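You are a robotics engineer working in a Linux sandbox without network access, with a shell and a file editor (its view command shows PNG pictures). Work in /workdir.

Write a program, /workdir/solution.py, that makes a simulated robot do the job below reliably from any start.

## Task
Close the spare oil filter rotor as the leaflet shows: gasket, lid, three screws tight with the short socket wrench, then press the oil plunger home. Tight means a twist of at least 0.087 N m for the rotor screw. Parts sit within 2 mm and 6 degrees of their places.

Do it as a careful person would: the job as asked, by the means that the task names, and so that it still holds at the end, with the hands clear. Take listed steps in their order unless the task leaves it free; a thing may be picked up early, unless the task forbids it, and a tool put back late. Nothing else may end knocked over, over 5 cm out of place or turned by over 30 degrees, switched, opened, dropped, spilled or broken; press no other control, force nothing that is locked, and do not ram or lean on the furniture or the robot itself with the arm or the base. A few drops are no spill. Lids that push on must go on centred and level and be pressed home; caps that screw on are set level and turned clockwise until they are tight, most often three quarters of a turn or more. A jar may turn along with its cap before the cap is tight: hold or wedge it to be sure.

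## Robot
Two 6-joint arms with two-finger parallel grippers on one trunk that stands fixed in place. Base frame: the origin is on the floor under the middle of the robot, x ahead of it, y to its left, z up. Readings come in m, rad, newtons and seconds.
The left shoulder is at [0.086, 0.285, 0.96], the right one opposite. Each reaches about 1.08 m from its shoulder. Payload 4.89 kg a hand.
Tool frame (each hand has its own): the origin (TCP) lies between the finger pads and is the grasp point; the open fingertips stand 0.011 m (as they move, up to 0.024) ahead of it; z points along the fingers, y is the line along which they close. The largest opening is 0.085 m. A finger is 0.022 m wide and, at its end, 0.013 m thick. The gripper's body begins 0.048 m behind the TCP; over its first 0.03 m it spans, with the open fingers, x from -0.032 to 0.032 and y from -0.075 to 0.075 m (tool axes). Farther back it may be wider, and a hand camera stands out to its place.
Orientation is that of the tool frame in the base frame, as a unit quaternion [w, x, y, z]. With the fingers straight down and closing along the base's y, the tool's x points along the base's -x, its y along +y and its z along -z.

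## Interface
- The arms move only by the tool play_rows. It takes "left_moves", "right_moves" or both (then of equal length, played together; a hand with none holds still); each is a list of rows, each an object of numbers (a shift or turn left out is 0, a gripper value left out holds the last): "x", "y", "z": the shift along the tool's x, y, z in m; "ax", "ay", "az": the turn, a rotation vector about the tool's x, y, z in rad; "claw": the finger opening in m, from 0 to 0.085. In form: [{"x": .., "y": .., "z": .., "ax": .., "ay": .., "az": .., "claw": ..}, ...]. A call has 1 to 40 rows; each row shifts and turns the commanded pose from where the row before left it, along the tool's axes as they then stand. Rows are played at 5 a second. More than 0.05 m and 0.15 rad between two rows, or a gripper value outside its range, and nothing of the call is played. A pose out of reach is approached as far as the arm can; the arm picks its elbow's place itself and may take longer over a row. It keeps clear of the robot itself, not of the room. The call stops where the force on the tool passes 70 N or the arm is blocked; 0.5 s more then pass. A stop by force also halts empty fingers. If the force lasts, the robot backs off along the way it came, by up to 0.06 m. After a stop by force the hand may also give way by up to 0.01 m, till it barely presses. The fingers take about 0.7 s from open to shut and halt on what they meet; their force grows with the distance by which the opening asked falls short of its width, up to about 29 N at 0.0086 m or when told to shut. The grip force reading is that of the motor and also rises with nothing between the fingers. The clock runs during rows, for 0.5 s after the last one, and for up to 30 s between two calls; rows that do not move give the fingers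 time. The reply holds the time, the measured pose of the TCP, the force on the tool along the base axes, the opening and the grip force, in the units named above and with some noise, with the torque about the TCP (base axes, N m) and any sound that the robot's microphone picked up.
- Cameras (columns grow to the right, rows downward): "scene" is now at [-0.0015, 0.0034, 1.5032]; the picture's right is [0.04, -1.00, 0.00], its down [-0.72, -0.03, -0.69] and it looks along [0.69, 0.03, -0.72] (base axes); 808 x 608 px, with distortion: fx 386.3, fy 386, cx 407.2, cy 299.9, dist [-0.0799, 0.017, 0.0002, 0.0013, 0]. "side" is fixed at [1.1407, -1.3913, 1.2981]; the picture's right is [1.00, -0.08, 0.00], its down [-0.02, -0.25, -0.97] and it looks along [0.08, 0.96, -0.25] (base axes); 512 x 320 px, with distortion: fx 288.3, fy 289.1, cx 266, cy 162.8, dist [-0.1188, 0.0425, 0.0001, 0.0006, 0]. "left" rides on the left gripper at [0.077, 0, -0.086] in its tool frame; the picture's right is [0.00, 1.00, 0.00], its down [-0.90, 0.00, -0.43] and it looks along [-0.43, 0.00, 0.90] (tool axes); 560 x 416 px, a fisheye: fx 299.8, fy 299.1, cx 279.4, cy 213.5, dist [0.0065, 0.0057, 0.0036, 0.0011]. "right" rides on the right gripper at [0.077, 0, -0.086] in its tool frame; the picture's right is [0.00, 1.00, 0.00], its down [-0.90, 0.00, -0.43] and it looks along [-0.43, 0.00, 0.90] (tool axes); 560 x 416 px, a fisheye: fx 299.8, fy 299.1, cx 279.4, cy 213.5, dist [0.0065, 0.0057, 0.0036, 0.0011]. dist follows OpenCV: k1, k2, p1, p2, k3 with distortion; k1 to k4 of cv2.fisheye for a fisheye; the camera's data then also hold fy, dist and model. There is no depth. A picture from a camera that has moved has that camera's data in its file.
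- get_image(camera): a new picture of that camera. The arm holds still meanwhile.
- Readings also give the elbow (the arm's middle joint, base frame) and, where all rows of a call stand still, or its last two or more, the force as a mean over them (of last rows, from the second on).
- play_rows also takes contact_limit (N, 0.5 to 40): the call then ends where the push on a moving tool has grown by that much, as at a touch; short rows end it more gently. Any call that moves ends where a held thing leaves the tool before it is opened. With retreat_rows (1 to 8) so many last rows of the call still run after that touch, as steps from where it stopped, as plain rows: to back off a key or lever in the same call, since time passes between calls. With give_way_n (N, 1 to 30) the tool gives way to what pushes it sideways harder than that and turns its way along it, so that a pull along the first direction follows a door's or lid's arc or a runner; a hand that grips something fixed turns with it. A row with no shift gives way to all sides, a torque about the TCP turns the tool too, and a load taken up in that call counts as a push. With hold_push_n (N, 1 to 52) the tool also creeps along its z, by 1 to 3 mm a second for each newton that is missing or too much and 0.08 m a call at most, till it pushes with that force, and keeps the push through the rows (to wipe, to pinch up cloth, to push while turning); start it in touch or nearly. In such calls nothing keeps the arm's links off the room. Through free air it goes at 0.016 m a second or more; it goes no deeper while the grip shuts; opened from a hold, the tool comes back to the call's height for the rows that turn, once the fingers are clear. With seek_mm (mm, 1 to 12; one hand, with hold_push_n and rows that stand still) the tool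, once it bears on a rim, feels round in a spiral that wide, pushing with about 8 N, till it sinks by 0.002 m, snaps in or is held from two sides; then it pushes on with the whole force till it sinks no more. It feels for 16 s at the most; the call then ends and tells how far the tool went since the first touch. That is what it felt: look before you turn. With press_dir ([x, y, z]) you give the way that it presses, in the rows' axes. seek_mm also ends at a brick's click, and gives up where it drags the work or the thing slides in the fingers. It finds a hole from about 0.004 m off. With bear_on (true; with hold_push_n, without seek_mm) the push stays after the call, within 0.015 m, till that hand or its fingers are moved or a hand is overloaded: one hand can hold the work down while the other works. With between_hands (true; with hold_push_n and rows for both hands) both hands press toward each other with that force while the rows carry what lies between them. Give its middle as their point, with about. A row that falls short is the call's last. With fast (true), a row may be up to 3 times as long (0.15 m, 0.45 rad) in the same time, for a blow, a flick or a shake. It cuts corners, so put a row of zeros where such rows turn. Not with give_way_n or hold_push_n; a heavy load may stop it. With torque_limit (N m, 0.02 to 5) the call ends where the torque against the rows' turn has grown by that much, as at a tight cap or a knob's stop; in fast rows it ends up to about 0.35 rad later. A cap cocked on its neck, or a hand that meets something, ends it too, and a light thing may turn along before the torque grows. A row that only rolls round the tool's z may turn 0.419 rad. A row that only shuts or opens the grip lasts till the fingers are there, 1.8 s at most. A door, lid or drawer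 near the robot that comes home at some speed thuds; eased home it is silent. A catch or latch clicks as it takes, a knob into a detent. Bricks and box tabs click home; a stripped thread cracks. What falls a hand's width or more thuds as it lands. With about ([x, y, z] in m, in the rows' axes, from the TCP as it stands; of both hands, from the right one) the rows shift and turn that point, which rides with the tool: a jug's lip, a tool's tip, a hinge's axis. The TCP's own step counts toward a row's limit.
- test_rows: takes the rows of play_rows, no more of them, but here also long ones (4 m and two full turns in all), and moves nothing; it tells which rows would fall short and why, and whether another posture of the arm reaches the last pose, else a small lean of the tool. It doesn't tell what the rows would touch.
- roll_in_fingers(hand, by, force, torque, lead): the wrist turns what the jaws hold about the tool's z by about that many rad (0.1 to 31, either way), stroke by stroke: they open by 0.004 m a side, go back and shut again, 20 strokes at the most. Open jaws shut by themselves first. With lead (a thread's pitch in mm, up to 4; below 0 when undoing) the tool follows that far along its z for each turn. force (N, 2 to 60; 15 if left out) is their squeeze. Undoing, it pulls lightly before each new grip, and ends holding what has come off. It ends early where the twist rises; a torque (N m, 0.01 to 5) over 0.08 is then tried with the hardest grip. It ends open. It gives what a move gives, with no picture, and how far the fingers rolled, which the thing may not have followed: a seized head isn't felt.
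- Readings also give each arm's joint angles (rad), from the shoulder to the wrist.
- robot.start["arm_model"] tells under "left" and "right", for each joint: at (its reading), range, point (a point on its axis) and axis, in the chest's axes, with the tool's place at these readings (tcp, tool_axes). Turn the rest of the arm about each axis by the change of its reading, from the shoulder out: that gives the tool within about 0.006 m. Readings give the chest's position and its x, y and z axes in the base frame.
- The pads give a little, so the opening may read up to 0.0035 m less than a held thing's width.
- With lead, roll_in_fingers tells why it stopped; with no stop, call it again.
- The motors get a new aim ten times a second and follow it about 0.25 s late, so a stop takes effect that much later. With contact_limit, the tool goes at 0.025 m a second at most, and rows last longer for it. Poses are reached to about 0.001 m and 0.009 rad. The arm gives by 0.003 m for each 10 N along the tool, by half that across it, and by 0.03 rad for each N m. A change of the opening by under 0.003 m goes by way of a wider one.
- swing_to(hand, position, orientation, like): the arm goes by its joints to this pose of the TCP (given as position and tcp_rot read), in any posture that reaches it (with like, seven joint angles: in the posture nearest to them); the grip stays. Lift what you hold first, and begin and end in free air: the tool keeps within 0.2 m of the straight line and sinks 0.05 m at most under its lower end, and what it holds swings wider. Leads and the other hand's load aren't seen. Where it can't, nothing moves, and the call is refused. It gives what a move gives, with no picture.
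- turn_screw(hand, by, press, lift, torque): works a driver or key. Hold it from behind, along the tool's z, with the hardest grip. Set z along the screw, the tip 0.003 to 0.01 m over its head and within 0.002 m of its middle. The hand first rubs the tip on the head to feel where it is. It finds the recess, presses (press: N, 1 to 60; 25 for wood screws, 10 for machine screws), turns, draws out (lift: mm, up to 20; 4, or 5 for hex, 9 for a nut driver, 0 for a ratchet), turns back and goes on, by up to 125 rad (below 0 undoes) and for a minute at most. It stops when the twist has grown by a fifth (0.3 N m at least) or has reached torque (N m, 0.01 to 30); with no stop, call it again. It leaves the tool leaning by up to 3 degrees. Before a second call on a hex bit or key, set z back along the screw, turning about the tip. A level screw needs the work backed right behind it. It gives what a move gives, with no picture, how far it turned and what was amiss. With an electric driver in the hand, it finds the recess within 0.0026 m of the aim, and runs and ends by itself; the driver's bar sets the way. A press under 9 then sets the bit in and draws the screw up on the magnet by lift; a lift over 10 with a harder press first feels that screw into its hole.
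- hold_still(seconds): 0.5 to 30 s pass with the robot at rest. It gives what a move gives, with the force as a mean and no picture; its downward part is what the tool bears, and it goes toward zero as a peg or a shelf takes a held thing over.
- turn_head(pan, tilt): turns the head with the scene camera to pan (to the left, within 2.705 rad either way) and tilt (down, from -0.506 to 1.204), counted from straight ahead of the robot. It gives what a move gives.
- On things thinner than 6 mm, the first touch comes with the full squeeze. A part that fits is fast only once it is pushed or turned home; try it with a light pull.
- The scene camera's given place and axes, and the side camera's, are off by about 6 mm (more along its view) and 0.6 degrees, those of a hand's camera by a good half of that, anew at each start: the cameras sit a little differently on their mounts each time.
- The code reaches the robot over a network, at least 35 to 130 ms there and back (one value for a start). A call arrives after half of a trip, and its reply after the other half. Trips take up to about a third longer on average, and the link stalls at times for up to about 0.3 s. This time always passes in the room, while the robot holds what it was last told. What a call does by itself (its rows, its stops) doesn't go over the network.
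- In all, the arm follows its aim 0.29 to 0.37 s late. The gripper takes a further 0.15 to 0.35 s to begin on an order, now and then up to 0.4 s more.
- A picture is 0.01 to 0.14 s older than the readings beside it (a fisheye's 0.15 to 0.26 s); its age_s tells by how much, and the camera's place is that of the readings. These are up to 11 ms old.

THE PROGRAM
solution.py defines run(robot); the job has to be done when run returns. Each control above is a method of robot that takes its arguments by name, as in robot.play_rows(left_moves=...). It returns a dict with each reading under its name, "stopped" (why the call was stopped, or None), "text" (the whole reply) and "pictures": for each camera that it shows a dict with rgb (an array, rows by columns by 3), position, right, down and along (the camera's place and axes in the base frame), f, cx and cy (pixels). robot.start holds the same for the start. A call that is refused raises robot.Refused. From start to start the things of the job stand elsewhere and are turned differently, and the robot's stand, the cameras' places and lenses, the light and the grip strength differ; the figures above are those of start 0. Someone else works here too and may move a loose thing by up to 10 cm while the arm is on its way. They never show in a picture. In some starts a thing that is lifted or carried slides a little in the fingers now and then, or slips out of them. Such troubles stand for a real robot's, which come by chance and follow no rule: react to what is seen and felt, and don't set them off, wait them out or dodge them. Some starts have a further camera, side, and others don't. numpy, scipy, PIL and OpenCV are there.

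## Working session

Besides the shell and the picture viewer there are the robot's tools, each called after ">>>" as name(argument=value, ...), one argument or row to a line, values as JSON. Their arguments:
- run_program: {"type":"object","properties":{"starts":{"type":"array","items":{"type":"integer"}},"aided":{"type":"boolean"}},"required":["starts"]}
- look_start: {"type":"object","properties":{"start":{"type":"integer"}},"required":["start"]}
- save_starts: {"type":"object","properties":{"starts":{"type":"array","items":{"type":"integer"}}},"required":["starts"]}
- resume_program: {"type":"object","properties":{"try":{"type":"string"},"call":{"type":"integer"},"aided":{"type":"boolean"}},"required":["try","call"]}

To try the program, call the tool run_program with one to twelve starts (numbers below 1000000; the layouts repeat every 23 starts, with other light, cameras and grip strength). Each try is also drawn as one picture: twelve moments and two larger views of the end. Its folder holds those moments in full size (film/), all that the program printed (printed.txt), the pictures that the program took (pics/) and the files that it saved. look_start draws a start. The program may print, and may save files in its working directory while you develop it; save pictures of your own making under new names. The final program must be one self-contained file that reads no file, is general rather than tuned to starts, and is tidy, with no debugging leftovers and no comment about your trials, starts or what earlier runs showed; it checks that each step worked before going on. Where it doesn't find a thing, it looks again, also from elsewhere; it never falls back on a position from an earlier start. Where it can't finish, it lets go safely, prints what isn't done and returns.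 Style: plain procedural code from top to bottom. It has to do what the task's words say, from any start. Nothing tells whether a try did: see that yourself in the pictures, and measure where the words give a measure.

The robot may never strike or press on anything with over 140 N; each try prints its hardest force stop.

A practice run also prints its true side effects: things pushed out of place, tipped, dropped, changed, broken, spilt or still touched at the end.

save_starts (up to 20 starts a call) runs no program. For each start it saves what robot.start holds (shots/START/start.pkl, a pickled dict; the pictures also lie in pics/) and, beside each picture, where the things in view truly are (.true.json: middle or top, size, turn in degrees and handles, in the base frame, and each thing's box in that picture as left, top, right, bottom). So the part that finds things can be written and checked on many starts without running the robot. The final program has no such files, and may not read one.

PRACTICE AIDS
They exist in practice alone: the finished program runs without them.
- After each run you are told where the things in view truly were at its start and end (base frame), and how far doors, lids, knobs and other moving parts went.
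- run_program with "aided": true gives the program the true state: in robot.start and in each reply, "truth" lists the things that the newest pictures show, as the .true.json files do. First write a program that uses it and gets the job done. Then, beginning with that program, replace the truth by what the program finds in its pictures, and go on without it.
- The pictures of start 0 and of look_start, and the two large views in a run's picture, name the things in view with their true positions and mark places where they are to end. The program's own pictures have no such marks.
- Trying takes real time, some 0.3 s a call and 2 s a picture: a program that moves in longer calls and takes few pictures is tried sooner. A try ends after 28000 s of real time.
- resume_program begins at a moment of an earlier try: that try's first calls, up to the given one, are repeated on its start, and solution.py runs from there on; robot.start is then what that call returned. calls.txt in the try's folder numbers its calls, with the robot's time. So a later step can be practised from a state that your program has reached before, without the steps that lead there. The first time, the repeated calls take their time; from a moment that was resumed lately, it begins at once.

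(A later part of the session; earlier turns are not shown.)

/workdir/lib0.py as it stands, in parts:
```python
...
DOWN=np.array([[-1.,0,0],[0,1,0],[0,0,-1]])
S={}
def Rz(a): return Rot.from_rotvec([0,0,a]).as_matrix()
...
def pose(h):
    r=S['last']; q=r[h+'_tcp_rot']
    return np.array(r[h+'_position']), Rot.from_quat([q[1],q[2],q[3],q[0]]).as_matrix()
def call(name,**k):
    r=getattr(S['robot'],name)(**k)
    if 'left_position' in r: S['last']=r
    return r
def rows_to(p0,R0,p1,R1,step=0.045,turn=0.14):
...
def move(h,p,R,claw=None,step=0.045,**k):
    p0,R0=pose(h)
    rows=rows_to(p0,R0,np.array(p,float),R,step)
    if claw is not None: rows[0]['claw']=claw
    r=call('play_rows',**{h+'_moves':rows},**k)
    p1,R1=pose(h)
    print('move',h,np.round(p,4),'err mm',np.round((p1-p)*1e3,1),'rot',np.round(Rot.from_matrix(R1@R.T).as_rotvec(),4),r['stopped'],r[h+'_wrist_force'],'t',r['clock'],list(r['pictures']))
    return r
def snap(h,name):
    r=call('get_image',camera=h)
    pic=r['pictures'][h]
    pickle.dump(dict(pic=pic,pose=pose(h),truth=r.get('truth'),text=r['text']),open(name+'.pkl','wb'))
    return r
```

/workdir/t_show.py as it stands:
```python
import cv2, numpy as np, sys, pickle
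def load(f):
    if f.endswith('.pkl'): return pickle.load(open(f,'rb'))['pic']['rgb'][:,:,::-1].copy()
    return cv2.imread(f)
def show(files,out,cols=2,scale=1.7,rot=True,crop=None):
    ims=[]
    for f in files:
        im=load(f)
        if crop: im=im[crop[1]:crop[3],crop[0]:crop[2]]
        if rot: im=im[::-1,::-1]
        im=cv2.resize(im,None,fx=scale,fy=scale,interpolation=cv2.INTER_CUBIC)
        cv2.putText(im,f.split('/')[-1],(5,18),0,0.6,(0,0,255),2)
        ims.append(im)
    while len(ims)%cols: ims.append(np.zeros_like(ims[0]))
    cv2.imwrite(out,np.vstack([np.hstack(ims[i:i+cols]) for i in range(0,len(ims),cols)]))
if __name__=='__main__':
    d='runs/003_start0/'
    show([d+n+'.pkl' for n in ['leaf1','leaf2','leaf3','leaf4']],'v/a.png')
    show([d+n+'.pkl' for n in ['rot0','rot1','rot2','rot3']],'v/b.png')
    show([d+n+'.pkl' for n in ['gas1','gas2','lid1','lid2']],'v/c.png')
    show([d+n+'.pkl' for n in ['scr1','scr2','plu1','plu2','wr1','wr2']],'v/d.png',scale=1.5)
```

View /workdir/v/a.png

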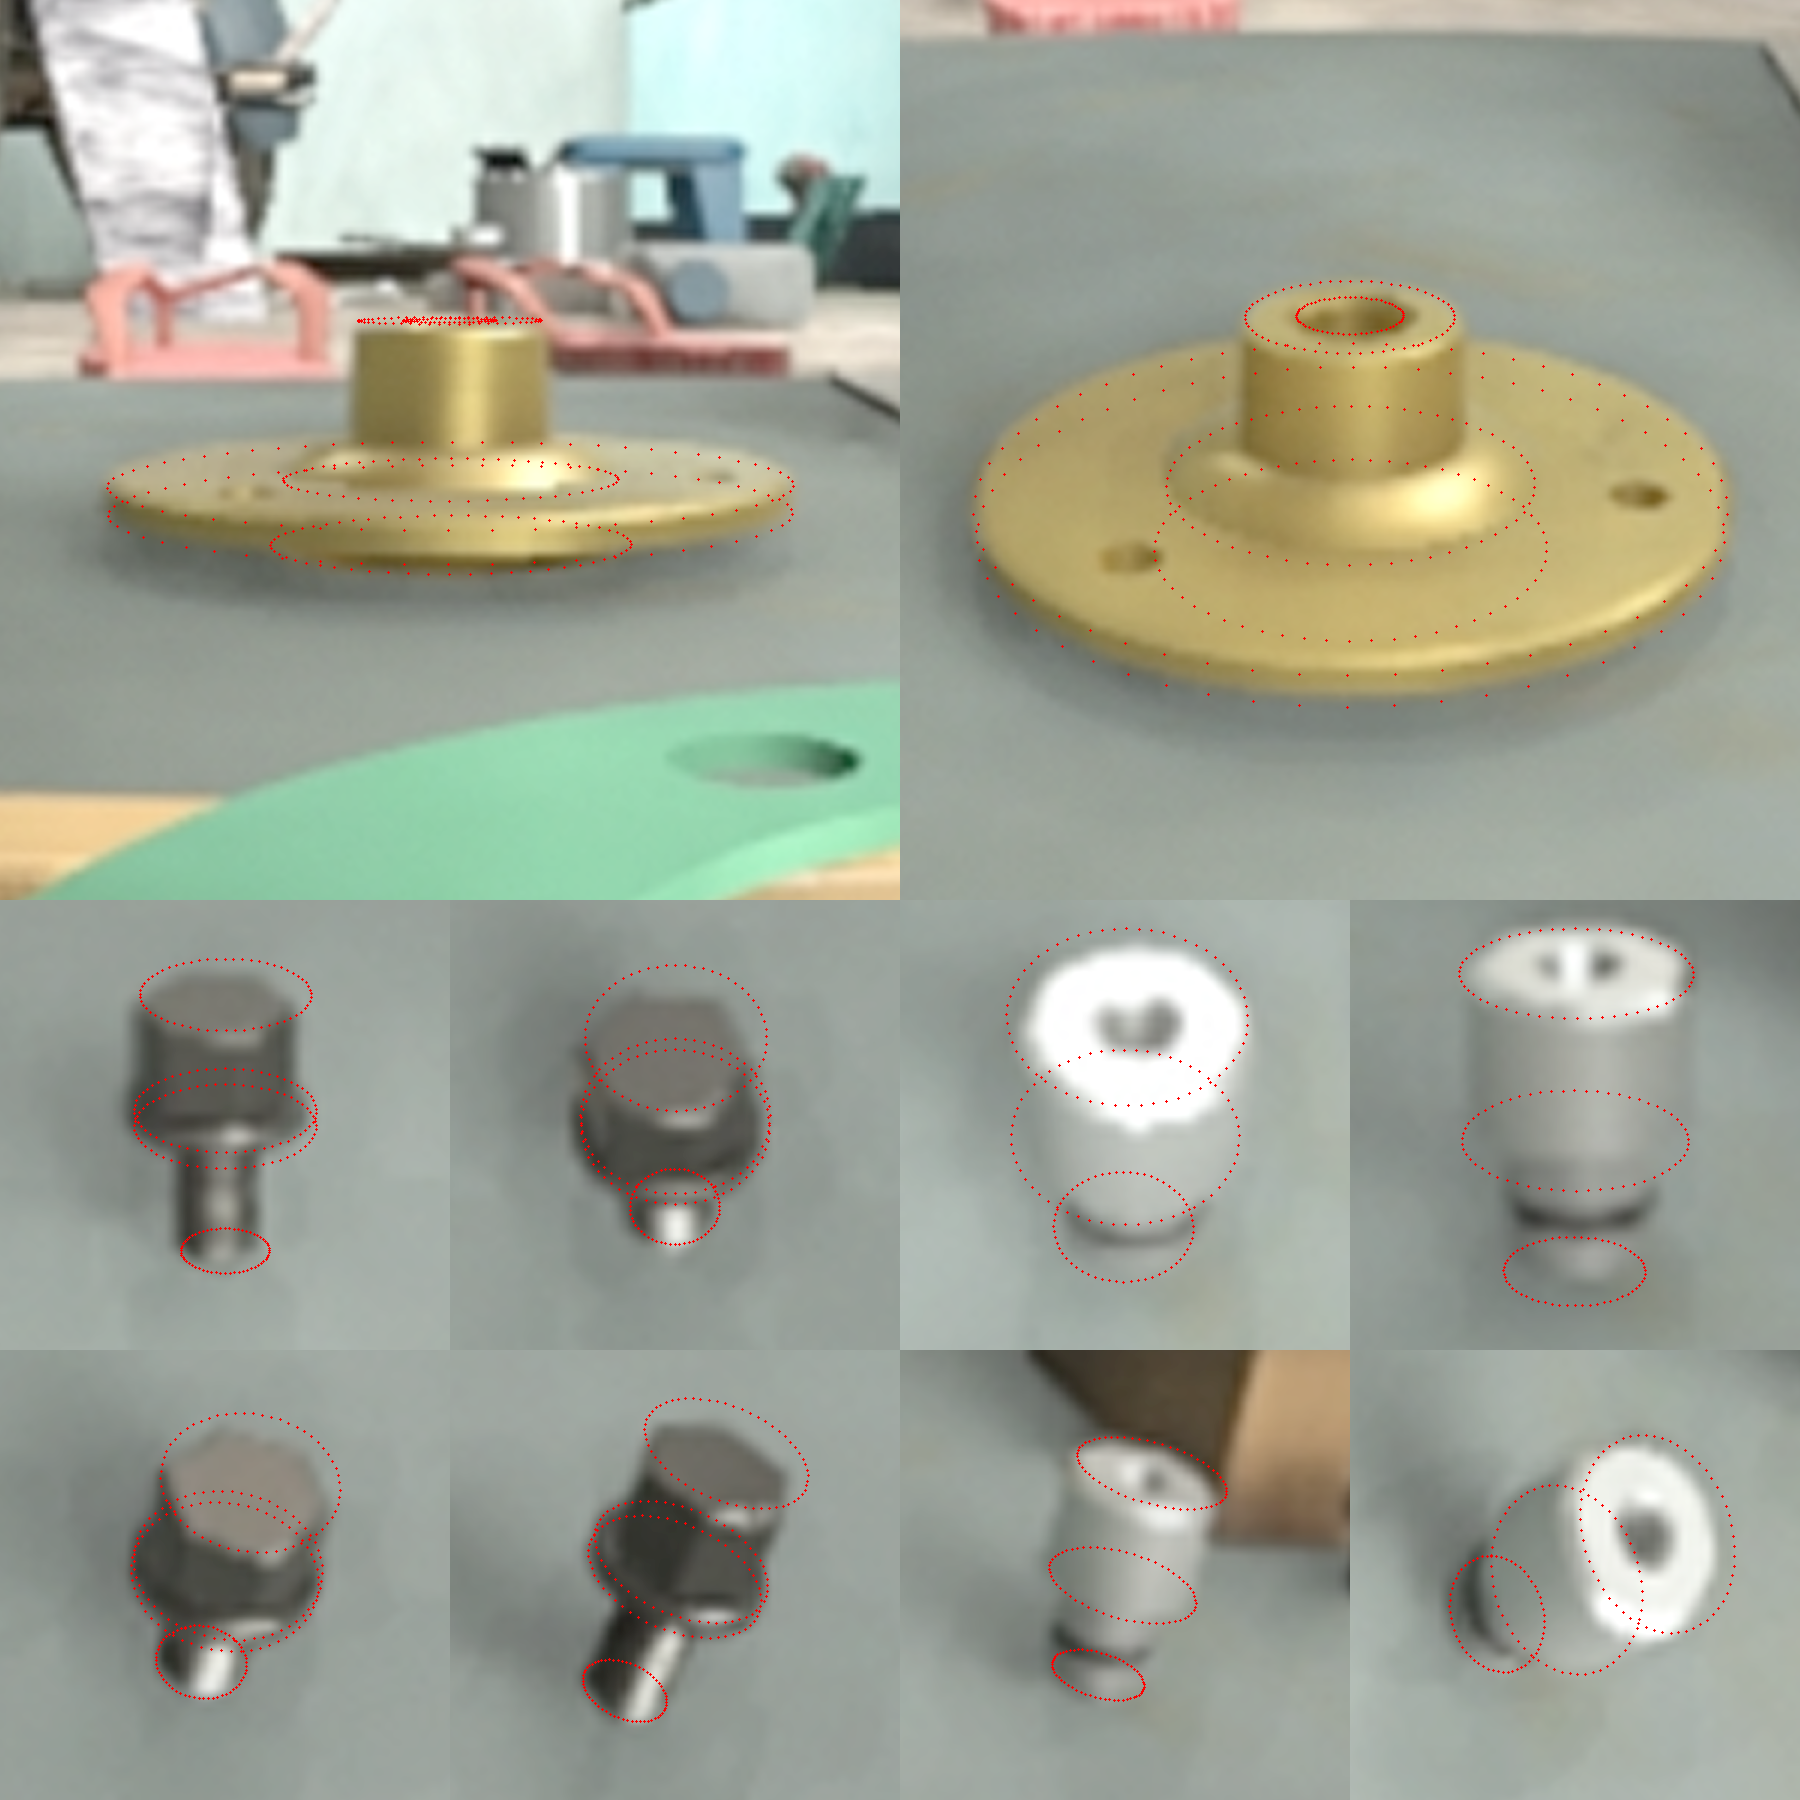

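```bash
cd /workdir; cat >> lib0.py <<'E'
def brief(h,r,tag=''):
    extra=[l for l in r['text'].split('\n') if not l.startswith(('left','right','chest','head','clock'))]
    print(tag,'t',r['clock'],r[h+'_position'],r[h+'_tcp_rot'],'F',r[h+'_wrist_force'],'T',r[h+'_wrist_torque'],'w',r[h+'_gripper_width'],r[h+'_grasp_force'],extra)
def play(h,rows,tag='',**k):
    r=call('play_rows',**{h+'_moves':rows},**k); brief(h,r,tag); return r
def fine(h,p,R,tol=0.0004,n=6):
    p=np.array(p); move(h,p,R)
    for i in range(n):
        p0,R0=pose(h)
        if np.linalg.norm((p0-p)[:2])<tol and abs(p0[2]-p[2])<2*tol: break
        call('play_rows',**{h+'_moves':rows_to(p0,R0,p0+0.7*(p-p0),R)})
    print('   fine',i,np.round((pose(h)[0]-p)*1e3,1))
def thing(name,near=None):
    r=call('get_image',camera='left'); T=[t for t in r['truth'] if t['name']==name]
    if near is not None: T.sort(key=lambda t:np.linalg.norm(np.array(t['centre'][:2])-near[:2]))
    print('   truth',T[0] if T else None); return T[0] if T else None
def rest(h): call('play_rows',**{h+'_moves':[{}]})
E
cat lib0.py > solution.py; cat >> solution.py <<'E'
def run(robot):
    S['robot']=robot; S['last']=robot.start
    h='left'
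    move('right',[0.55,-0.35,1.05],DOWN)
    move(h,[0.70,0.15,0.90],DOWN)
    for key,st in (('x',0.0002),('y',0.0002),('az',0.002)):
        for sg,n in ((1,12),(-1,16),(1,8)):
            out=[]
            for i in range(n):
                r=call('play_rows',left_moves=[{key:st*sg}]); out.append(r['left_position']+[r['left_tcp_rot'][1]]+r['left_joint angles'])
            print(key,sg); print(np.array2string(np.array(out)*1e3,precision=1,suppress_small=True,max_line_width=200))
    c=np.array([0.735,0.070,0.792])
    move(h,[0.675,0.23,0.80],DOWN)
    fine(h,[0.675,0.23,0.766],DOWN)
    play(h,[{'claw':0.0695}],'grip'); snap(h,'g0')
    play(h,[{'z':-0.02}]*4); rest(h); snap(h,'g1'); thing('rotor gasket')
    R=Rz(np.radians(-25))@DOWN
    fine(h,c+[0,0,0.025],R); rest(h); snap(h,'g2'); thing('rotor gasket')
    play(h,[{'z':0.002}]*8,'down',contact_limit=3); snap(h,'g3'); thing('rotor gasket')
    play(h,[{'z':-0.0005},{'claw':0.085},{},{},{}],'open'); 
    play(h,[{'z':-0.02}]*2); rest(h); snap(h,'g4'); thing('rotor gasket')
    move(h,[0.83,0.254,0.84],DOWN,claw=0.04)
    fine(h,[0.83,0.254,0.7525+0.024],DOWN)
    play(h,[{'claw':0.0}],'grip'); snap(h,'l0')
    play(h,[{'z':-0.02}]*4); rest(h); snap(h,'l1'); t=thing('rotor lid')
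    R=Rz(np.radians(-90-t['yaw']))@pose(h)[1]
    fine(h,c+[0,0,0.045],R); rest(h); snap(h,'l2'); thing('rotor lid')
    play(h,[{'z':0.002}]*10,'down',contact_limit=4); snap(h,'l3'); thing('rotor lid')
    play(h,[{'claw':0.04}],'open'); 
    play(h,[{'z':-0.02}]*2); rest(h); snap(h,'l4'); thing('rotor lid');thing('rotor gasket')
    move(h,c+[0.06,0,0.05],DOWN); rest(h); snap(h,'l5')
E
```

```text
(no output)
```

>>> run_program(
  starts=[0],
  aided=true,
)

```text
start 0: the program ran to its end; ended at 162 s after 173 calls; force stops 2, the hardest at 77 N; side effects: none; picture: runs/005_start0/film.png
truly, at the start (base frame, m): rotor gasket middle [0.675, 0.23, 0.753], turned -65.0 degrees; rotor lid middle [0.83, 0.254, 0.752], turned -74.0 degrees; rotor screw middle [0.613, 0.144, 0.748], turned -158.0 degrees; rotor screw middle [0.764, -0.12, 0.748], turned 34.0 degrees; rotor screw middle [0.627, 0.026, 0.748], turned 7.0 degrees; oil plunger middle [0.747, -0.076, 0.751], turned -95.0 degrees; short socket wrench middle [0.8, -0.13, 0.807], turned 0.0 degrees
truly, at the end (base frame, m): rotor gasket middle [0.675, 0.229, 0.753], turned -65.0 degrees; rotor lid middle [0.917, 0.285, 0.752], turned -75.0 degrees; rotor screw middle [0.613, 0.144, 0.748], turned -158.0 degrees; rotor screw middle [0.764, -0.12, 0.748], turned 34.0 degrees; rotor screw middle [0.627, 0.026, 0.748], turned 7.0 degrees; oil plunger middle [0.747, -0.076, 0.751], turned -95.0 degrees; oil filter leaflet middle [0.957, -0.039, 0.873], turned -94.0 degrees; short socket wrench middle [0.8, -0.13, 0.807], turned 0.0 degrees; wing nut middle [0.735, -0.52, 0.851], turned -90.0 degrees; air cleaner cover middle [0.735, -0.52, 0.814], turned -90.0 degrees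; clogged air filter middle [0.79, -0.355, 0.775], turned -90.0 degrees
0.8095] [-0.001, 0.217, 0.976, 0.001] F [-0.6, 0.5, 0.8] T [-0.01, -0.02, -0.02] w 0.0852 0.0 ['stops so far: 2, the hardest at 77 N']
 t 135.0 [0.7345, 0.0702, 0.8503] [0.0, 0.217, 0.976, 0.001] F [0.0, 0.2, 0.1] T [-0.04, 0.01, 0.0] w 0.0852 0.1 ['stops so far: 2, the hardest at 77 N']
   truth {'name': 'rotor gasket', 'centre': [0.675, 0.229, 0.753], 'size': [0.074, 0.073, 0.002], 'yaw': -65.0, 'tilt': 0, 'foot_top_z': [0.752, 0.753]}
move left [0.83  0.254 0.84 ] err mm [ 0.8  3.3 -2.7] rot [-0.006  0.     0.002] None [0.7, 0.3, 0.1] t 138.0 []
move left [0.83   0.254  0.7765] err mm [-0.2 -3.3  1.8] rot [ 0.008  0.    -0.006] None [-0.6, 0.0, -0.3] t 139.2 []
   fine 5 [ 0.4 -0.4  0.4]
grip t 146.4 [0.8304, 0.2535, 0.7769] [0.0, -0.001, 1.0, 0.004] F [-1.4, 0.3, 0.5] T [-0.01, 0.02, 0.01] w 0.0 21.6 ['stops so far: 2, the hardest at 77 N']
 t 148.1 [0.8297, 0.2545, 0.8556] [0.001, -0.001, 1.0, 0.004] F [0.4, 0.5, 0.5] T [-0.01, -0.04, -0.02] w 0.0 21.9 ['stops so far: 2, the hardest at 77 N']
   truth {'name': 'rotor lid', 'centre': [0.917, 0.285, 0.752], 'size': [0.074, 0.073, 0.024], 'yaw': -75.0, 'tilt': 0, 'foot_top_z': [0.74, 0.764]}
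move left [0.735 0.07  0.837] err mm [ 2.2 -1.1  1.3] rot [-0.0065 -0.0042  0.0031] None [0.5, -0.4, -0.2] t 151.0 []
   fine 1 [0.1 0.2 0.6]
   truth {'name': 'rotor lid', 'centre': [0.917, 0.285, 0.752], 'size': [0.074, 0.073, 0.024], 'yaw': -75.0, 'tilt': 0, 'foot_top_z': [0.74, 0.764]}
down t 155.9 [0.7332, 0.0699, 0.8178] [-0.003, 0.128, 0.992, 0.005] F [0.1, -0.7, -0.4] T [-0.05, 0.02, 0.01] w 0.0 22.0 ['stops so far: 2, the hardest at 77 N']
   truth {'name': 'rotor lid', 'centre': [0.917, 0.285, 0.752], 'size': [0.074, 0.073, 0.024], 'yaw': -75.0, 'tilt': 0, 'foot_top_z': [0.74, 0.764]}
open t 157.7 [0.7332, 0.0699, 0.8178] [-0.003, 0.132, 0.991, 0.005] F [0.0, -0.5, -0.3] T [0.01, 0.03, -0.02] w 0.0399 0.1 ['stops so far: 2, the hardest at 77 N']
 t 158.8 [0.7323, 0.0708, 0.8577] [-0.002, 0.132, 0.991, 0.005] F [-0.6, 1.3, 0.3] T [0.02, -0.04, 0.02] w 0.0399 0.0 ['stops so far: 2, the hardest at 77 N']
   truth {'name': 'rotor lid', 'centre': [0.917, 0.285, 0.752], 'size': [0.074, 0.073, 0.024], 'yaw': -75.0, 'tilt': 0, 'foot_top_z': [0.74, 0.764]}
   truth {'name': 'rotor gasket', 'centre': [0.675, 0.229, 0.753], 'size': [0.074, 0.073, 0.002], 'yaw': -65.0, 'tilt': 0, 'foot_top_z': [0.752, 0.753]}
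move left [0.795 0.07  0.842] err mm [-0.3 -0.2 -0.3] rot [0.002 0.    0.   ] None [0.2, 0.7, -0.5] t 161.2 []
```

```bash
cd /workdir; d=$(ls -d runs/* | tail -1); echo $d; head -118 $d/printed.txt | sed 's/  */ /g'; python3 -c "
from t_show import show
show(['$d/'+n+'.pkl' for n in ['g1','g3','g4','l1','l3','l5']],'v/b.png',cols=3,scale=1.15)"; tail -1 $d/calls.txt
```

```text
runs/005_start0
move right [ 0.55 -0.35 1.05] err mm [-2.1 -1.2 -0.4] rot [ 0.006 -0.002 0. ] None [-0.2, 0.3, -0.1] t 2.0 []
move left [0.7 0.15 0.9 ] err mm [-1.8 1.4 -0.5] rot [ 0.002 0. -0.002] None [1.3, -1.3, -0.5] t 4.5 []
x 1
[[ 699.3 150.9 899.8 1. 204. 572. 0. 1463. 2035. 1571. 202. ]
 [ 698.3 150.8 899.7 1. 204. 571. 0. 1466. 2037. 1571. 202. ]
 [ 698.4 150.8 899.7 1. 204. 571. 0. 1466. 2037. 1571. 202. ]
 [ 698.4 150.8 899.7 1. 204. 571. 0. 1466. 2037. 1571. 202. ]
 [ 699.7 149.9 899.9 1. 206. 572. 0. 1461. 2035. 1571. 204. ]
 [ 698.2 150. 899.9 1. 206. 571. 0. 1466. 2037. 1571. 204. ]
 [ 698.3 150. 899.9 1. 206. 571. 0. 1464. 2035. 1571. 204. ]
 [ 698.3 150. 899.9 1. 206. 571. 0. 1464. 2035. 1571. 204. ]
 [ 698.3 149.9 900. 1. 206. 571. 0. 1464. 2035. 1571. 204. ]
 [ 697.3 149.9 899.9 1. 206. 569. 0. 1468. 2037. 1571. 204. ]
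 [ 697.4 149.9 899.9 1. 206. 569. 0. 1468. 2037. 1571. 204. ]
 [ 697.4 149.9 899.9 1. 206. 569. 0. 1468. 2037. 1571. 204. ]]
x -1
[[ 697.4 149.9 899.9 1. 206. 569. 0. 1468. 2037. 1571. 204. ]
 [ 698.4 150.4 899.8 1. 206. 571. 0. 1464. 2035. 1571. 204. ]
 [ 698.4 150.4 899.8 1. 206. 571. 0. 1466. 2035. 1571. 204. ]
 [ 698.4 150.4 899.8 1. 206. 571. 0. 1466. 2035. 1571. 204. ]
 [ 698.5 149.1 899.8 1. 208. 572. 0. 1463. 2035. 1571. 206. ]
 [ 698.5 149.1 899.9 1. 208. 572. 0. 1463. 2035. 1571. 206. ]
 [ 699.6 149. 900. 1. 206. 574. 0. 1459. 2033. 1571. 206. ]
 [ 699.6 149. 899.9 1. 206. 574. 0. 1459. 2033. 1571. 206. ]
 [ 699.6 149. 899.9 1. 206. 574. 0. 1459. 2033. 1571. 206. ]
 [ 699.2 150.1 899.6 1. 206. 572. 0. 1461. 2035. 1571. 204. ]
 [ 699.2 149.8 899.5 1. 206. 572. 0. 1461. 2035. 1571. 204. ]
 [ 699.2 149.8 899.6 1. 206. 572. 0. 1461. 2035. 1571. 204. ]
 [ 700.4 149.7 900. 1. 206. 574. 0. 1457. 2033. 1571. 204. ]
 [ 700.4 149.8 899.9 1. 206. 574. 0. 1457. 2033. 1571. 204. ]
 [ 700.4 149.8 899.9 1. 206. 574. 0. 1457. 2033. 1571. 204. ]
 [ 700.4 149.8 899.9 1. 206. 574. 0. 1457. 2033. 1571. 204. ]]
x 1
[[ 700.3 149.7 900.9 1. 206. 574. 0. 1457. 2032. 1571. 204. ]
 [ 700.4 149.8 899.9 1. 206. 574. 0. 1457. 2033. 1571. 204. ]
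 [ 700.4 149.8 900.2 1. 206. 574. 0. 1457. 2032. 1571. 204. ]
 [ 700.4 149.8 900.2 1. 206. 574. 0. 1457. 2032. 1571. 204. ]
 [ 700.4 149.8 900.2 1. 206. 574. 0. 1457. 2032. 1571. 204. ]
 [ 699.3 149.6 900.1 1. 206. 572. 0. 1461. 2033. 1571. 204. ]
 [ 699.4 149.6 900.2 1. 206. 572. 0. 1461. 2033. 1571. 204. ]
 [ 698.3 149.6 900.1 1. 206. 571. 0. 1464. 2035. 1571. 204. ]]
y 1
[[ 698.4 149.6 900.2 1. 206. 571. 0. 1464. 2035. 1571. 204. ]
 [ 699.4 149.5 900.2 1. 206. 572. 0. 1461. 2033. 1571. 204. ]
 [ 699.4 149.5 900.1 1. 206. 572. 0. 1461. 2033. 1571. 204. ]
 [ 699.2 150.7 900.1 1. 204. 572. 0. 1463. 2033. 1571. 202. ]
 [ 699.2 150.7 900.2 1. 204. 572. 0. 1463. 2033. 1571. 202. ]
 [ 699.2 150.7 900.2 1. 204. 572. 0. 1463. 2033. 1571. 202. ]
 [ 699.2 150.7 900.2 1. 204. 572. 0. 1463. 2033. 1571. 202. ]
 [ 699.2 150.7 900.2 1. 204. 572. 0. 1463. 2033. 1571. 202. ]
 [ 699.2 150.7 900.2 1. 204. 572. 0. 1463. 2033. 1571. 202. ]
 [ 699.2 150.7 900.2 1. 204. 572. 0. 1463. 2033. 1571. 202. ]
 [ 699.2 151.7 900.2 1. 202. 571. 0. 1464. 2035. 1571. 202. ]
 [ 699.2 151.7 900.3 1. 202. 571. 0. 1464. 2035. 1571. 202. ]]
y -1
[[ 699.2 151.7 900.3 1. 202. 571. 0. 1464. 2035. 1571. 202. ]
 [ 699.2 151.7 900.3 1. 202. 571. 0. 1464. 2035. 1571. 202. ]
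 [ 699.2 151.7 900.3 1. 202. 571. 0. 1464. 2035. 1571. 202. ]
 [ 699.2 151.7 900.3 1. 202. 571. 0. 1464. 2035. 1571. 202. ]
 [ 699.2 151.7 900.3 1. 202. 571. 0. 1464. 2035. 1571. 202. ]
 [ 699.2 151.7 900.3 1. 202. 571. 0. 1464. 2035. 1571. 202. ]
 [ 699.4 150.6 900.4 1. 204. 572. 0. 1463. 2033. 1571. 202. ]
 [ 699.3 150.7 900.3 1. 204. 572. 0. 1463. 2033. 1571. 202. ]
 [ 699.3 150.7 900.4 1. 204. 572. 0. 1463. 2033. 1571. 202. ]
 [ 699.3 150.7 900.4 1. 204. 572. 0. 1463. 2033. 1571. 202. ]
 [ 699.3 150.7 900.4 1. 204. 572. 0. 1463. 2033. 1571. 202. ]
 [ 699.3 150.7 900.4 1. 204. 572. 0. 1463. 2033. 1571. 202. ]
 [ 699.3 149.9 900.4 1. 206. 572. 0. 1461. 2033. 1571. 204. ]
 [ 699.3 149.9 900.3 1. 206. 572. 0. 1461. 2033. 1571. 204. ]
 [ 699.3 149.9 900.4 1. 206. 572. 0. 1461. 2033. 1571. 204. ]
 [ 699.4 148.8 900.3 1. 208. 574. 0. 1459. 2033. 1571. 206. ]]
y 1
[[ 699.3 149.7 900.1 1. 206. 572. 0. 1461. 2033. 1571. 204. ]
 [ 699.4 149.7 900.1 1. 206. 572. 0. 1461. 2033. 1571. 204. ]
 [ 699.4 149.7 900.1 1. 206. 572. 0. 1461. 2033. 1571. 204. ]
 [ 699.4 149.7 900.1 1. 206. 572. 0. 1461. 2033. 1571. 204. ]
 [ 699.4 149.7 900.1 1. 206. 572. 0. 1461. 2033. 1571. 204. ]
 [ 699.4 149.7 900.1 1. 206. 572. 0. 1461. 2033. 1571. 204. ]
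 [ 699.4 149.7 900.1 1. 206. 572. 0. 1461. 2033. 1571. 204. ]
 [ 699.4 149.7 900.1 1. 206. 572. 0. 1461. 2033. 1571. 204. ]]
az 1
[[ 699.4 149.7 900.1 1. 206. 572. 0. 1461. 2033. 1571. 204. ]
 [ 699.4 149.7 900.1 1. 206. 572. 0. 1461. 2033. 1571. 204. ]
 [ 699.4 149.7 900.1 1. 206. 572. 0. 1461. 2033. 1571. 204. ]
 [ 699.4 149.7 900.1 5. 206. 572. 0. 1461. 2033. 1571. 195. ]
 [ 699.4 150.5 900. 5. 204. 572. 0. 1463. 2035. 1571. 194. ]
 [ 699.4 150.5 900. 5. 204. 572. 0. 1463. 2033. 1571. 194. ]
 [ 699.4 150.5 900. 5. 204. 572. 0. 1463. 2033. 1571. 194. ]
 [ 699.4 150.5 900. 5. 204. 572. 0. 1463. 2035. 1571. 194. ]
 [ 699.4 150.5 900. 10. 204. 572. 0. 1463. 2033. 1571. 185. ]
 [ 699.4 150.5 900. 10. 204. 572. 0. 1463. 2033. 1571. 185. ]
 [ 699.4 150.5 900. 10. 204. 572. 0. 1463. 2033. 1571. 185. ]
 [ 699.4 150.5 900. 10. 204. 572. 0. 1463. 2033. 1571. 185. ]]
az -1
[[ 699.4 150.5 900. 10. 204. 572. 0. 1463. 2033. 1571. 185. ]
 [ 699.4 150.5 900. 10. 204. 572. 0. 1463. 2033. 1571. 185. ]
 [ 699.4 150.5 900. 10. 204. 572. 0. 1463. 2033. 1571. 185. ]
 [ 699.4 150.5 900. 10. 204. 572. 0. 1463. 2033. 1571. 185. ]
 [ 699.4 150.5 900. 10. 204. 572. 0. 1463. 2033. 1571. 185. ]
 [ 699.4 150.5 900. 5. 204. 572. 0. 1463. 2033. 1571. 195. ]
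 [ 699.4 150.5 900. 5. 204. 572. 0. 1463. 2033. 1571. 194. ]
 [ 699.4 150.5 900. 5. 204. 572. 0. 1463. 2033. 1571. 194. ]
 [ 699.4 150.5 900. 5. 204. 572. 0. 1463. 2033. 1571. 194. ]
 [ 699.5 150.5 900. 1. 204. 572. 0. 1463. 2035. 1571. 202. ]
 [ 699.4 150.5 900. 1. 204. 572. 0. 1463. 2035. 1571. 202. ]
 [ 699.4 150.5 900. 1. 204. 572. 0. 1463. 2035. 1571. 202. ]
 [ 699.4 150.5 900. 1. 204. 572. 0. 1463. 2035. 1571. 202. ]
 [ 699.4 150.5 900. 1. 204. 572. 0. 1463. 2033. 1571. 202. ]
 [ 699.4 150.6 900.8 -3. 204. 571. 0. 1461. 2033. 1571. 211. ]
 [ 699.4 150.6 900.6 -3. 204. 571. 0. 1461. 2033. 1571. 211. ]]
az 1
[[ 699.5 150.5 899.8 -3. 204. 572. 0. 1463. 2035. 1571. 211. ]
 [ 699.5 150.5 899.7 -3. 204. 572. 0. 1463. 2035. 1571. 211. ]
 [ 699.5 150.5 899.7 -3. 204. 572. 0. 1463. 2035. 1571. 211. ]
 [ 699.5 150.5 899.7 1. 204. 572. 0. 1463. 2035. 1571. 202. ]
 [ 699.3 150.7 900.9 1. 204. 571. 0. 1461. 2033. 1571. 202. ]
 [ 699.3 150.7 900.9 1. 204. 571. 0. 1461. 2033. 1571. 202. ]
 [ 699.3 150.7 900.8 1. 204. 571. 0. 1461. 2033. 1571. 202. ]
173 162.3 s get_image
```

View /workdir/v/b.png

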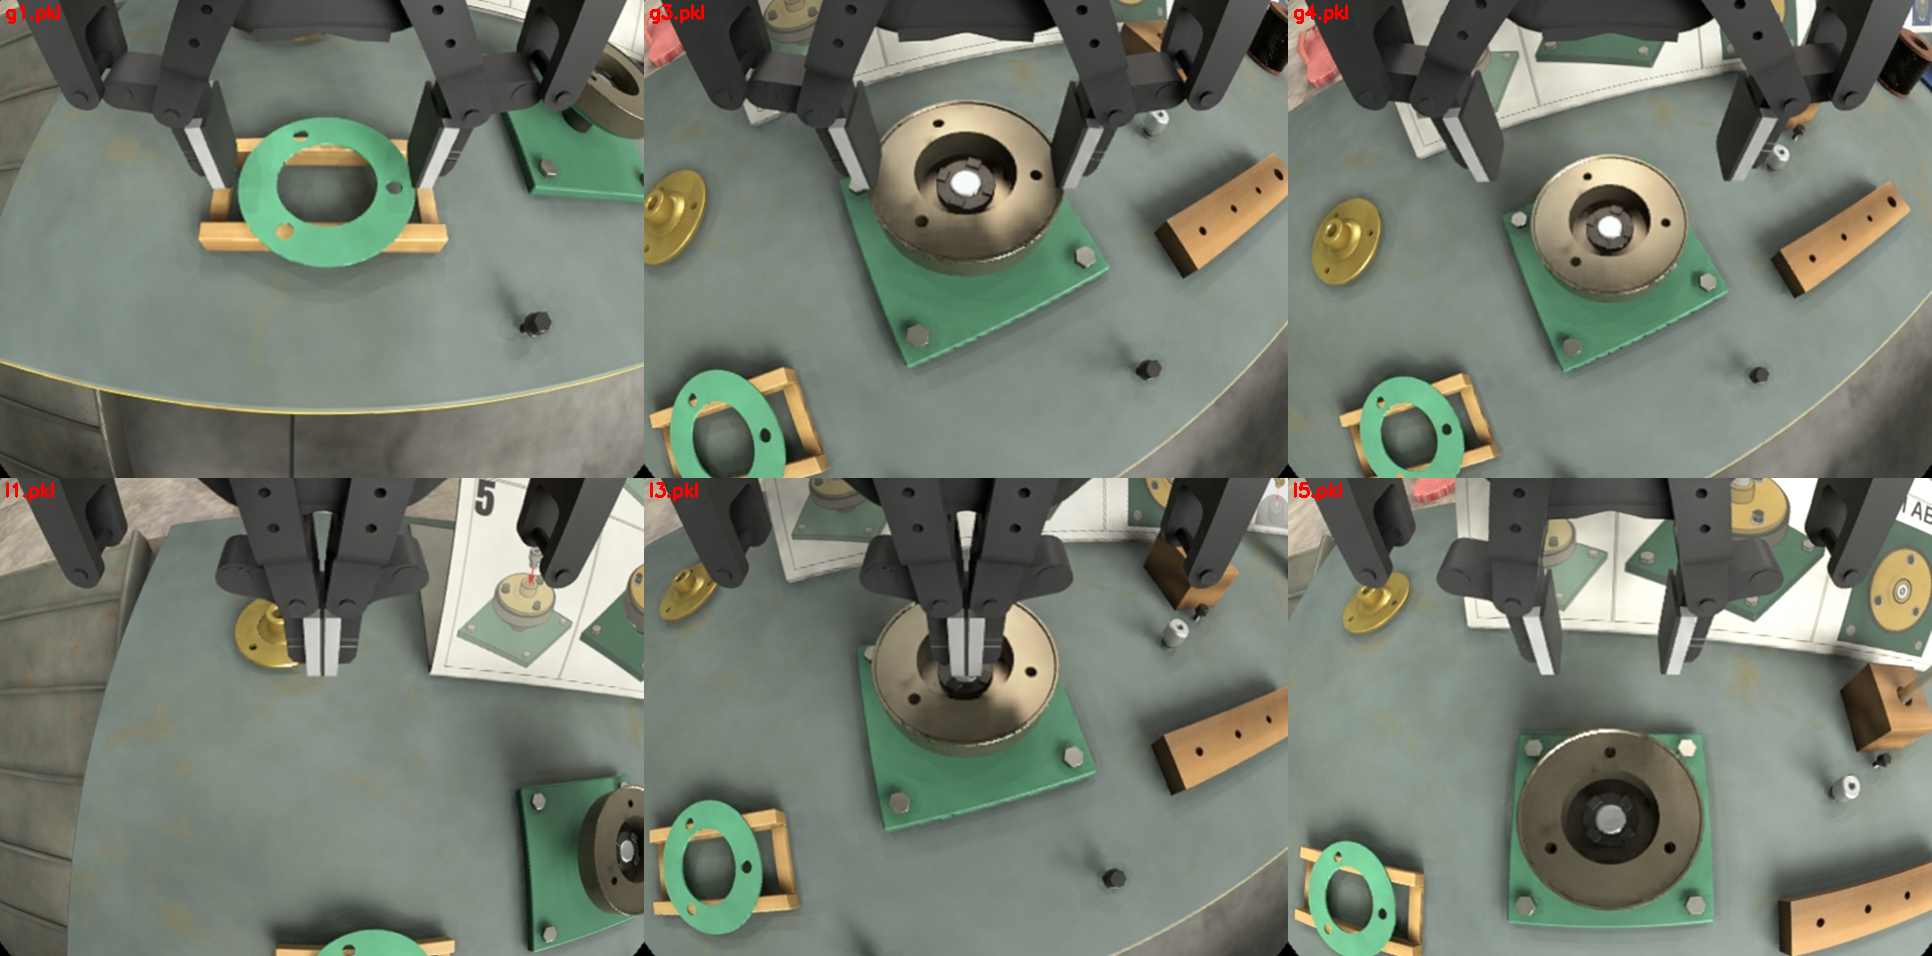

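```bash
cd /workdir; d=$(ls -d runs/* | tail -1); tail -n +120 $d/printed.txt | head -16
```

```text
move left [0.675 0.23  0.8  ] err mm [-0.3  0.5 -2.5] rot [-0.002  0.    -0.002] None [-0.2, 0.2, -0.3] t 108.7 []
move left [0.675 0.23  0.766] err mm [-0.3 -0.9 -0.7] rot [0.    0.    0.008] None [0.3, -0.5, -0.8] t 109.7 []
   fine 5 [-0.5  0.1  0.5]
grip t 116.7 [0.6751, 0.2307, 0.7688] [0.001, -0.004, 1.0, -0.002] F [-1.1, 1.5, 4.5] T [-0.17, 0.0, -0.02] w 0.0711 3.9 []
 t 117.9 [0.6756, 0.2311, 0.7783] [-0.001, -0.004, 1.0, 0.0] F [0.6, 0.5, -0.6] T [-0.09, 0.08, 0.03] w 0.069 0.1 ['stopped in row 3 (left hand): the held thing left the tool; the commanded pose is now the measured one']
   truth {'name': 'rotor gasket', 'centre': [0.675, 0.229, 0.753], 'size': [0.074, 0.073, 0.002], 'yaw': -65.0, 'tilt': 0, 'foot_top_z': [0.752, 0.753]}
move left [0.735 0.07  0.817] err mm [-29.5  57.3 -19.9] rot [0.0366 0.0451 0.0804] stopped in row 4 (left hand): the force on the tool passed its limit at 76 N (the readings are from after the stop); the commanded pose is now the measured one [-3.1, 6.0, -0.1] t 121.0 []
   fine 5 [-0.6 -0.1  0.5]
   truth {'name': 'rotor gasket', 'centre': [0.675, 0.229, 0.753], 'size': [0.074, 0.073, 0.002], 'yaw': -65.0, 'tilt': 0, 'foot_top_z': [0.752, 0.753]}
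down t 131.4 [0.7345, 0.07, 0.8095] [-0.001, 0.217, 0.976, 0.001] F [-0.3, 0.9, 1.0] T [-0.08, -0.04, 0.06] w 0.0693 0.0 ['stops so far: 2, the hardest at 77 N', "stopped in row 7 (left hand): the force on the tool changed by as much as was asked; the commanded pose now lies on the row's line, as far along as the tool got"]
   truth {'name': 'rotor gasket', 'centre': [0.675, 0.229, 0.753], 'size': [0.074, 0.073, 0.002], 'yaw': -65.0, 'tilt': 0, 'foot_top_z': [0.752, 0.753]}
open t 133.8 [0.7344, 0.07, 0.8095] [-0.001, 0.217, 0.976, 0.001] F [-0.6, 0.5, 0.8] T [-0.01, -0.02, -0.02] w 0.0852 0.0 ['stops so far: 2, the hardest at 77 N']
 t 135.0 [0.7345, 0.0702, 0.8503] [0.0, 0.217, 0.976, 0.001] F [0.0, 0.2, 0.1] T [-0.04, 0.01, 0.0] w 0.0852 0.1 ['stops so far: 2, the hardest at 77 N']
   truth {'name': 'rotor gasket', 'centre': [0.675, 0.229, 0.753], 'size': [0.074, 0.073, 0.002], 'yaw': -65.0, 'tilt': 0, 'foot_top_z': [0.752, 0.753]}
move left [0.83  0.254 0.84 ] err mm [ 0.8  3.3 -2.7] rot [-0.006  0.     0.002] None [0.7, 0.3, 0.1] t 138.0 []
move left [0.83   0.254  0.7765] err mm [-0.2 -3.3  1.8] rot [ 0.008  0.    -0.006] None [-0.6, 0.0, -0.3] t 139.2 []
```

```bash
cd /workdir; cat >> lib0.py <<'E'
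def fine(h,p,R,tol=0.0006,n=4):
    p=np.array(p); r=move(h,p,R); assert not r['stopped']
    for i in range(n):
        p0,R0=pose(h)
        if np.abs(p0-p).max()<tol: break
        r=call('play_rows',**{h+'_moves':rows_to(p0,R0,p0+0.8*(p-p0),R)}); assert not r['stopped']
    print('   fine',i,np.round((pose(h)[0]-p)*1e3,1))
def up(h,d):
    n=int(np.ceil(d/0.02)); r=play(h,[{'z':-d/n}]*n+[{}],'up'); assert not r['stopped']
E
cat lib0.py > solution.py; cat >> solution.py <<'E'
def run(robot):
    S['robot']=robot; S['last']=robot.start
    h='left'
    move('right',[0.55,-0.35,1.05],DOWN)
    c=np.array([0.735,0.070,0.792])
    move(h,[0.675,0.23,0.82],DOWN); t=thing('rotor gasket')
    fine(h,t['centre'][:2]+[0.7635],DOWN)
    play(h,[{'claw':0.069}],'grip'); snap(h,'g0')
    up(h,0.08); snap(h,'g1'); thing('rotor gasket')
    R=Rz(np.radians(-25))@DOWN
    fine(h,c+[0,0,0.03],R); rest(h); snap(h,'g2'); thing('rotor gasket')
    play(h,[{'z':0.002}]*8,'down',contact_limit=3); snap(h,'g3'); thing('rotor gasket')
    play(h,[{'claw':0.085}],'open'); 
    up(h,0.04); snap(h,'g4'); thing('rotor gasket')
    for i in range(3):
        t=thing('rotor lid'); move(h,t['centre'][:2]+[0.84],DOWN,claw=0.04)
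    fine(h,t['centre'][:2]+[0.7525+0.024],DOWN)
    r=play(h,[{'claw':0.0}],'grip'); snap(h,'l0'); assert r['left_gripper_width']>0.01
    up(h,0.08); snap(h,'l1'); t=thing('rotor lid')
    R=Rz(np.radians(-90-t['yaw']))@pose(h)[1]
    fine(h,c+[0,0,0.045],R); rest(h); snap(h,'l2'); thing('rotor lid')
    play(h,[{'z':0.002}]*10,'down',contact_limit=4); snap(h,'l3'); thing('rotor lid')
    play(h,[{'claw':0.04}],'open'); 
    up(h,0.04); snap(h,'l4'); thing('rotor lid');thing('rotor gasket')
    move(h,c+[0.06,0,0.05],DOWN); rest(h); snap(h,'l5')
E
```

```text
(no output)
```

>>> run_program(
  starts=[0],
  aided=true,
)

```text
start 0: the program crashed; ended at 30 s after 35 calls; force stops 0; side effects: none; picture: runs/006_start0/film.png
truly, at the start (base frame, m): rotor gasket middle [0.675, 0.23, 0.753], turned -65.0 degrees; rotor lid middle [0.83, 0.254, 0.752], turned -74.0 degrees; rotor screw middle [0.613, 0.144, 0.748], turned -158.0 degrees; rotor screw middle [0.764, -0.12, 0.748], turned 34.0 degrees; rotor screw middle [0.627, 0.026, 0.748], turned 7.0 degrees; oil plunger middle [0.747, -0.076, 0.751], turned -95.0 degrees; short socket wrench middle [0.8, -0.13, 0.807], turned 0.0 degrees
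truly, at the end (base frame, m): rotor gasket middle [0.735, 0.068, 0.793], turned -90.0 degrees; rotor lid middle [0.906, 0.254, 0.752], turned -74.0 degrees; rotor screw middle [0.613, 0.144, 0.748], turned -158.0 degrees; rotor screw middle [0.627, 0.026, 0.748], turned 7.0 degrees; oil plunger middle [0.747, -0.076, 0.751], turned -95.0 degrees; oil filter leaflet middle [0.957, -0.039, 0.873], turned -94.0 degrees; wing nut middle [0.735, -0.52, 0.851], turned -90.0 degrees; air cleaner cover middle [0.735, -0.52, 0.814], turned -90.0 degrees; clogged air filter middle [0.79, -0.355, 0.775], turned -90.0 degrees; short socket wrench middle [0.8, -0.13, 0.807], turned 0.0 degrees; flip-flop middle [1.264, 0.339, 0.744], turned 12.0 degrees
.5]
   truth {'name': 'rotor gasket', 'centre': [0.735, 0.07, 0.812], 'size': [0.074, 0.073, 0.002], 'yaw': -91.0, 'tilt': 0, 'foot_top_z': [0.811, 0.813]}
down t 16.4 [0.7345, 0.0681, 0.8083] [0.001, 0.218, 0.976, 0.0] F [0.5, 0.4, 1.0] T [0.01, -0.01, -0.02] w 0.0735 10.7 ["stopped in row 8 (left hand): the force on the tool changed by as much as was asked; the commanded pose now lies on the row's line, as far along as the tool got"]
   truth {'name': 'rotor gasket', 'centre': [0.735, 0.068, 0.798], 'size': [0.074, 0.073, 0.002], 'yaw': -91.0, 'tilt': 0, 'foot_top_z': [0.797, 0.799]}
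open t 17.9 [0.7345, 0.0681, 0.8083] [0.001, 0.218, 0.976, 0.0] F [0.6, 1.3, 0.1] T [-0.03, 0.02, 0.02] w 0.0853 0.0 []
up t 19.3 [0.734, 0.0681, 0.8481] [0.001, 0.218, 0.976, 0.0] F [0.8, 0.6, 0.1] T [0.0, 0.0, 0.02] w 0.0853 0.0 []
   truth {'name': 'rotor gasket', 'centre': [0.735, 0.068, 0.793], 'size': [0.074, 0.073, 0.002], 'yaw': -90.0, 'tilt': 1, 'foot_top_z': [0.792, 0.795]}
   truth {'name': 'rotor lid', 'centre': [0.83, 0.254, 0.752], 'size': [0.074, 0.073, 0.024], 'yaw': -74.0, 'tilt': 0, 'foot_top_z': [0.74, 0.764]}
move left [0.83  0.254 0.84 ] err mm [-0.1  2.1 -3.1] rot [-0.004  0.002  0.006] None [-0.2, -0.7, 1.4] t 21.4 []
   truth {'name': 'rotor lid', 'centre': [0.83, 0.254, 0.752], 'size': [0.074, 0.073, 0.024], 'yaw': -74.0, 'tilt': 0, 'foot_top_z': [0.74, 0.764]}
move left [0.83  0.254 0.84 ] err mm [-0.1 -0.8  0.7] rot [0.    0.    0.004] None [-0.6, -0.5, 0.0] t 22.4 []
   truth {'name': 'rotor lid', 'centre': [0.83, 0.254, 0.752], 'size': [0.074, 0.073, 0.024], 'yaw': -74.0, 'tilt': 0, 'foot_top_z': [0.74, 0.764]}
move left [0.83  0.254 0.84 ] err mm [-0.2  0.1  0.7] rot [-0.002  0.    -0.006] None [-0.7, 0.2, 0.1] t 23.5 []
move left [0.83   0.254  0.7765] err mm [-0.3 -1.1  0.2] rot [ 0.    -0.006  0.004] None [1.4, -0.2, 0.5] t 24.6 []
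   fine 3 [-0.6  0.2 -0.5]
grip t 30.0 [0.8295, 0.2542, 0.776] [0.004, 0.003, 1.0, 0.0] F [0.2, 0.1, -0.3] T [0.01, 0.02, -0.02] w 0.0 22.7 []
Traceback (most recent call last):
  File "solution.py", line 80, in run
    r=play(h,[{'claw':0.0}],'grip'); snap(h,'l0'); assert r['left_gripper_width']>0.01
                                                          ^^^^^^^^^^^^^^^^^^^^^^^^^^^^
AssertionError
```

```bash
cd /workdir; d=$(ls -d runs/* | tail -1); echo $d; head -18 $d/printed.txt; python3 -c "
from t_show import show
show(['$d/'+n+'.pkl' for n in ['g1','g3','g4','l1','l3','l5']],'v/b.png',cols=3,scale=1.15)"; tail -1 $d/calls.txt
```

```text
runs/006_start0
move right [ 0.55 -0.35  1.05] err mm [-1.5 -1.  -0.2] rot [ 0.004 -0.002  0.   ] None [-0.2, 0.4, 0.0] t 2.1 []
move left [0.675 0.23  0.82 ] err mm [-1.8  2.6 -0.1] rot [ 0.002  0.    -0.002] None [1.3, -1.4, -0.5] t 4.5 []
   truth {'name': 'rotor gasket', 'centre': [0.675, 0.23, 0.753], 'size': [0.074, 0.073, 0.002], 'yaw': -65.0, 'tilt': 0, 'foot_top_z': [0.752, 0.753]}
move left [0.675  0.23   0.7635] err mm [ 0.6 -1.5 -0.5] rot [ 0.     0.002 -0.002] None [-0.8, 0.0, -1.1] t 5.7 []
   fine 1 [-0.3 -0.3  0.2]
grip t 8.0 [0.6746, 0.2297, 0.7638] [0.0, -0.004, 1.0, 0.0] F [0.7, -0.1, -0.5] T [-0.01, -0.01, -0.01] w 0.0735 10.3 []
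up t 9.9 [0.676, 0.2288, 0.8454] [0.0, -0.004, 1.0, 0.0] F [0.4, 0.2, 0.1] T [0.03, -0.03, 0.01] w 0.0735 11.8 []
   truth {'name': 'rotor gasket', 'centre': [0.676, 0.229, 0.835], 'size': [0.074, 0.073, 0.002], 'yaw': -65.0, 'tilt': 0, 'foot_top_z': [0.834, 0.836]}
move left [0.735 0.07  0.822] err mm [-0.7  2.7 -1.1] rot [ 0.0024  0.0015 -0.0051] None [-0.7, 0.0, -0.1] t 11.7 []
   fine 1 [-0.3 -0.3  0.5]
   truth {'name': 'rotor gasket', 'centre': [0.735, 0.07, 0.812], 'size': [0.074, 0.073, 0.002], 'yaw': -91.0, 'tilt': 0, 'foot_top_z': [0.811, 0.813]}
down t 16.4 [0.7345, 0.0681, 0.8083] [0.001, 0.218, 0.976, 0.0] F [0.5, 0.4, 1.0] T [0.01, -0.01, -0.02] w 0.0735 10.7 ["stopped in row 8 (left hand): the force on the tool changed by as much as was asked; the commanded pose now lies on the row's line, as far along as the tool got"]
   truth {'name': 'rotor gasket', 'centre': [0.735, 0.068, 0.798], 'size': [0.074, 0.073, 0.002], 'yaw': -91.0, 'tilt': 0, 'foot_top_z': [0.797, 0.799]}
open t 17.9 [0.7345, 0.0681, 0.8083] [0.001, 0.218, 0.976, 0.0] F [0.6, 1.3, 0.1] T [-0.03, 0.02, 0.02] w 0.0853 0.0 []
up t 19.3 [0.734, 0.0681, 0.8481] [0.001, 0.218, 0.976, 0.0] F [0.8, 0.6, 0.1] T [0.0, 0.0, 0.02] w 0.0853 0.0 []
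   truth {'name': 'rotor gasket', 'centre': [0.735, 0.068, 0.793], 'size': [0.074, 0.073, 0.002], 'yaw': -90.0, 'tilt': 1, 'foot_top_z': [0.792, 0.795]}
   truth {'name': 'rotor lid', 'centre': [0.83, 0.254, 0.752], 'size': [0.074, 0.073, 0.024], 'yaw': -74.0, 'tilt': 0, 'foot_top_z': [0.74, 0.764]}
move left [0.83  0.254 0.84 ] err mm [-0.1  2.1 -3.1] rot [-0.004  0.002  0.006] None [-0.2, -0.7, 1.4] t 21.4 []
35 30.1 s get_imageTraceback (most recent call last):
  File "<string>", line 3, in <module>
    show(['runs/006_start0/'+n+'.pkl' for n in ['g1','g3','g4','l1','l3','l5']],'v/b.png',cols=3,scale=1.15)
    ~~~~^^^^^^^^^^^^^^^^^^^^^^^^^^^^^^^^^^^^^^^^^^^^^^^^^^^^^^^^^^^^^^^^^^^^^^^^^^^^^^^^^^^^^^^^^^^^^^^^^^^^
  File "/workdir/t_show.py", line 8, in show
    im=load(f)
  File "/workdir/t_show.py", line 3, in load
    if f.endswith('.pkl'): return pickle.load(open(f,'rb'))['pic']['rgb'][:,:,::-1].copy()
                                              ~~~~^^^^^^^^
FileNotFoundError: [Errno 2] No such file or directory: 'runs/006_start0/l1.pkl'
```

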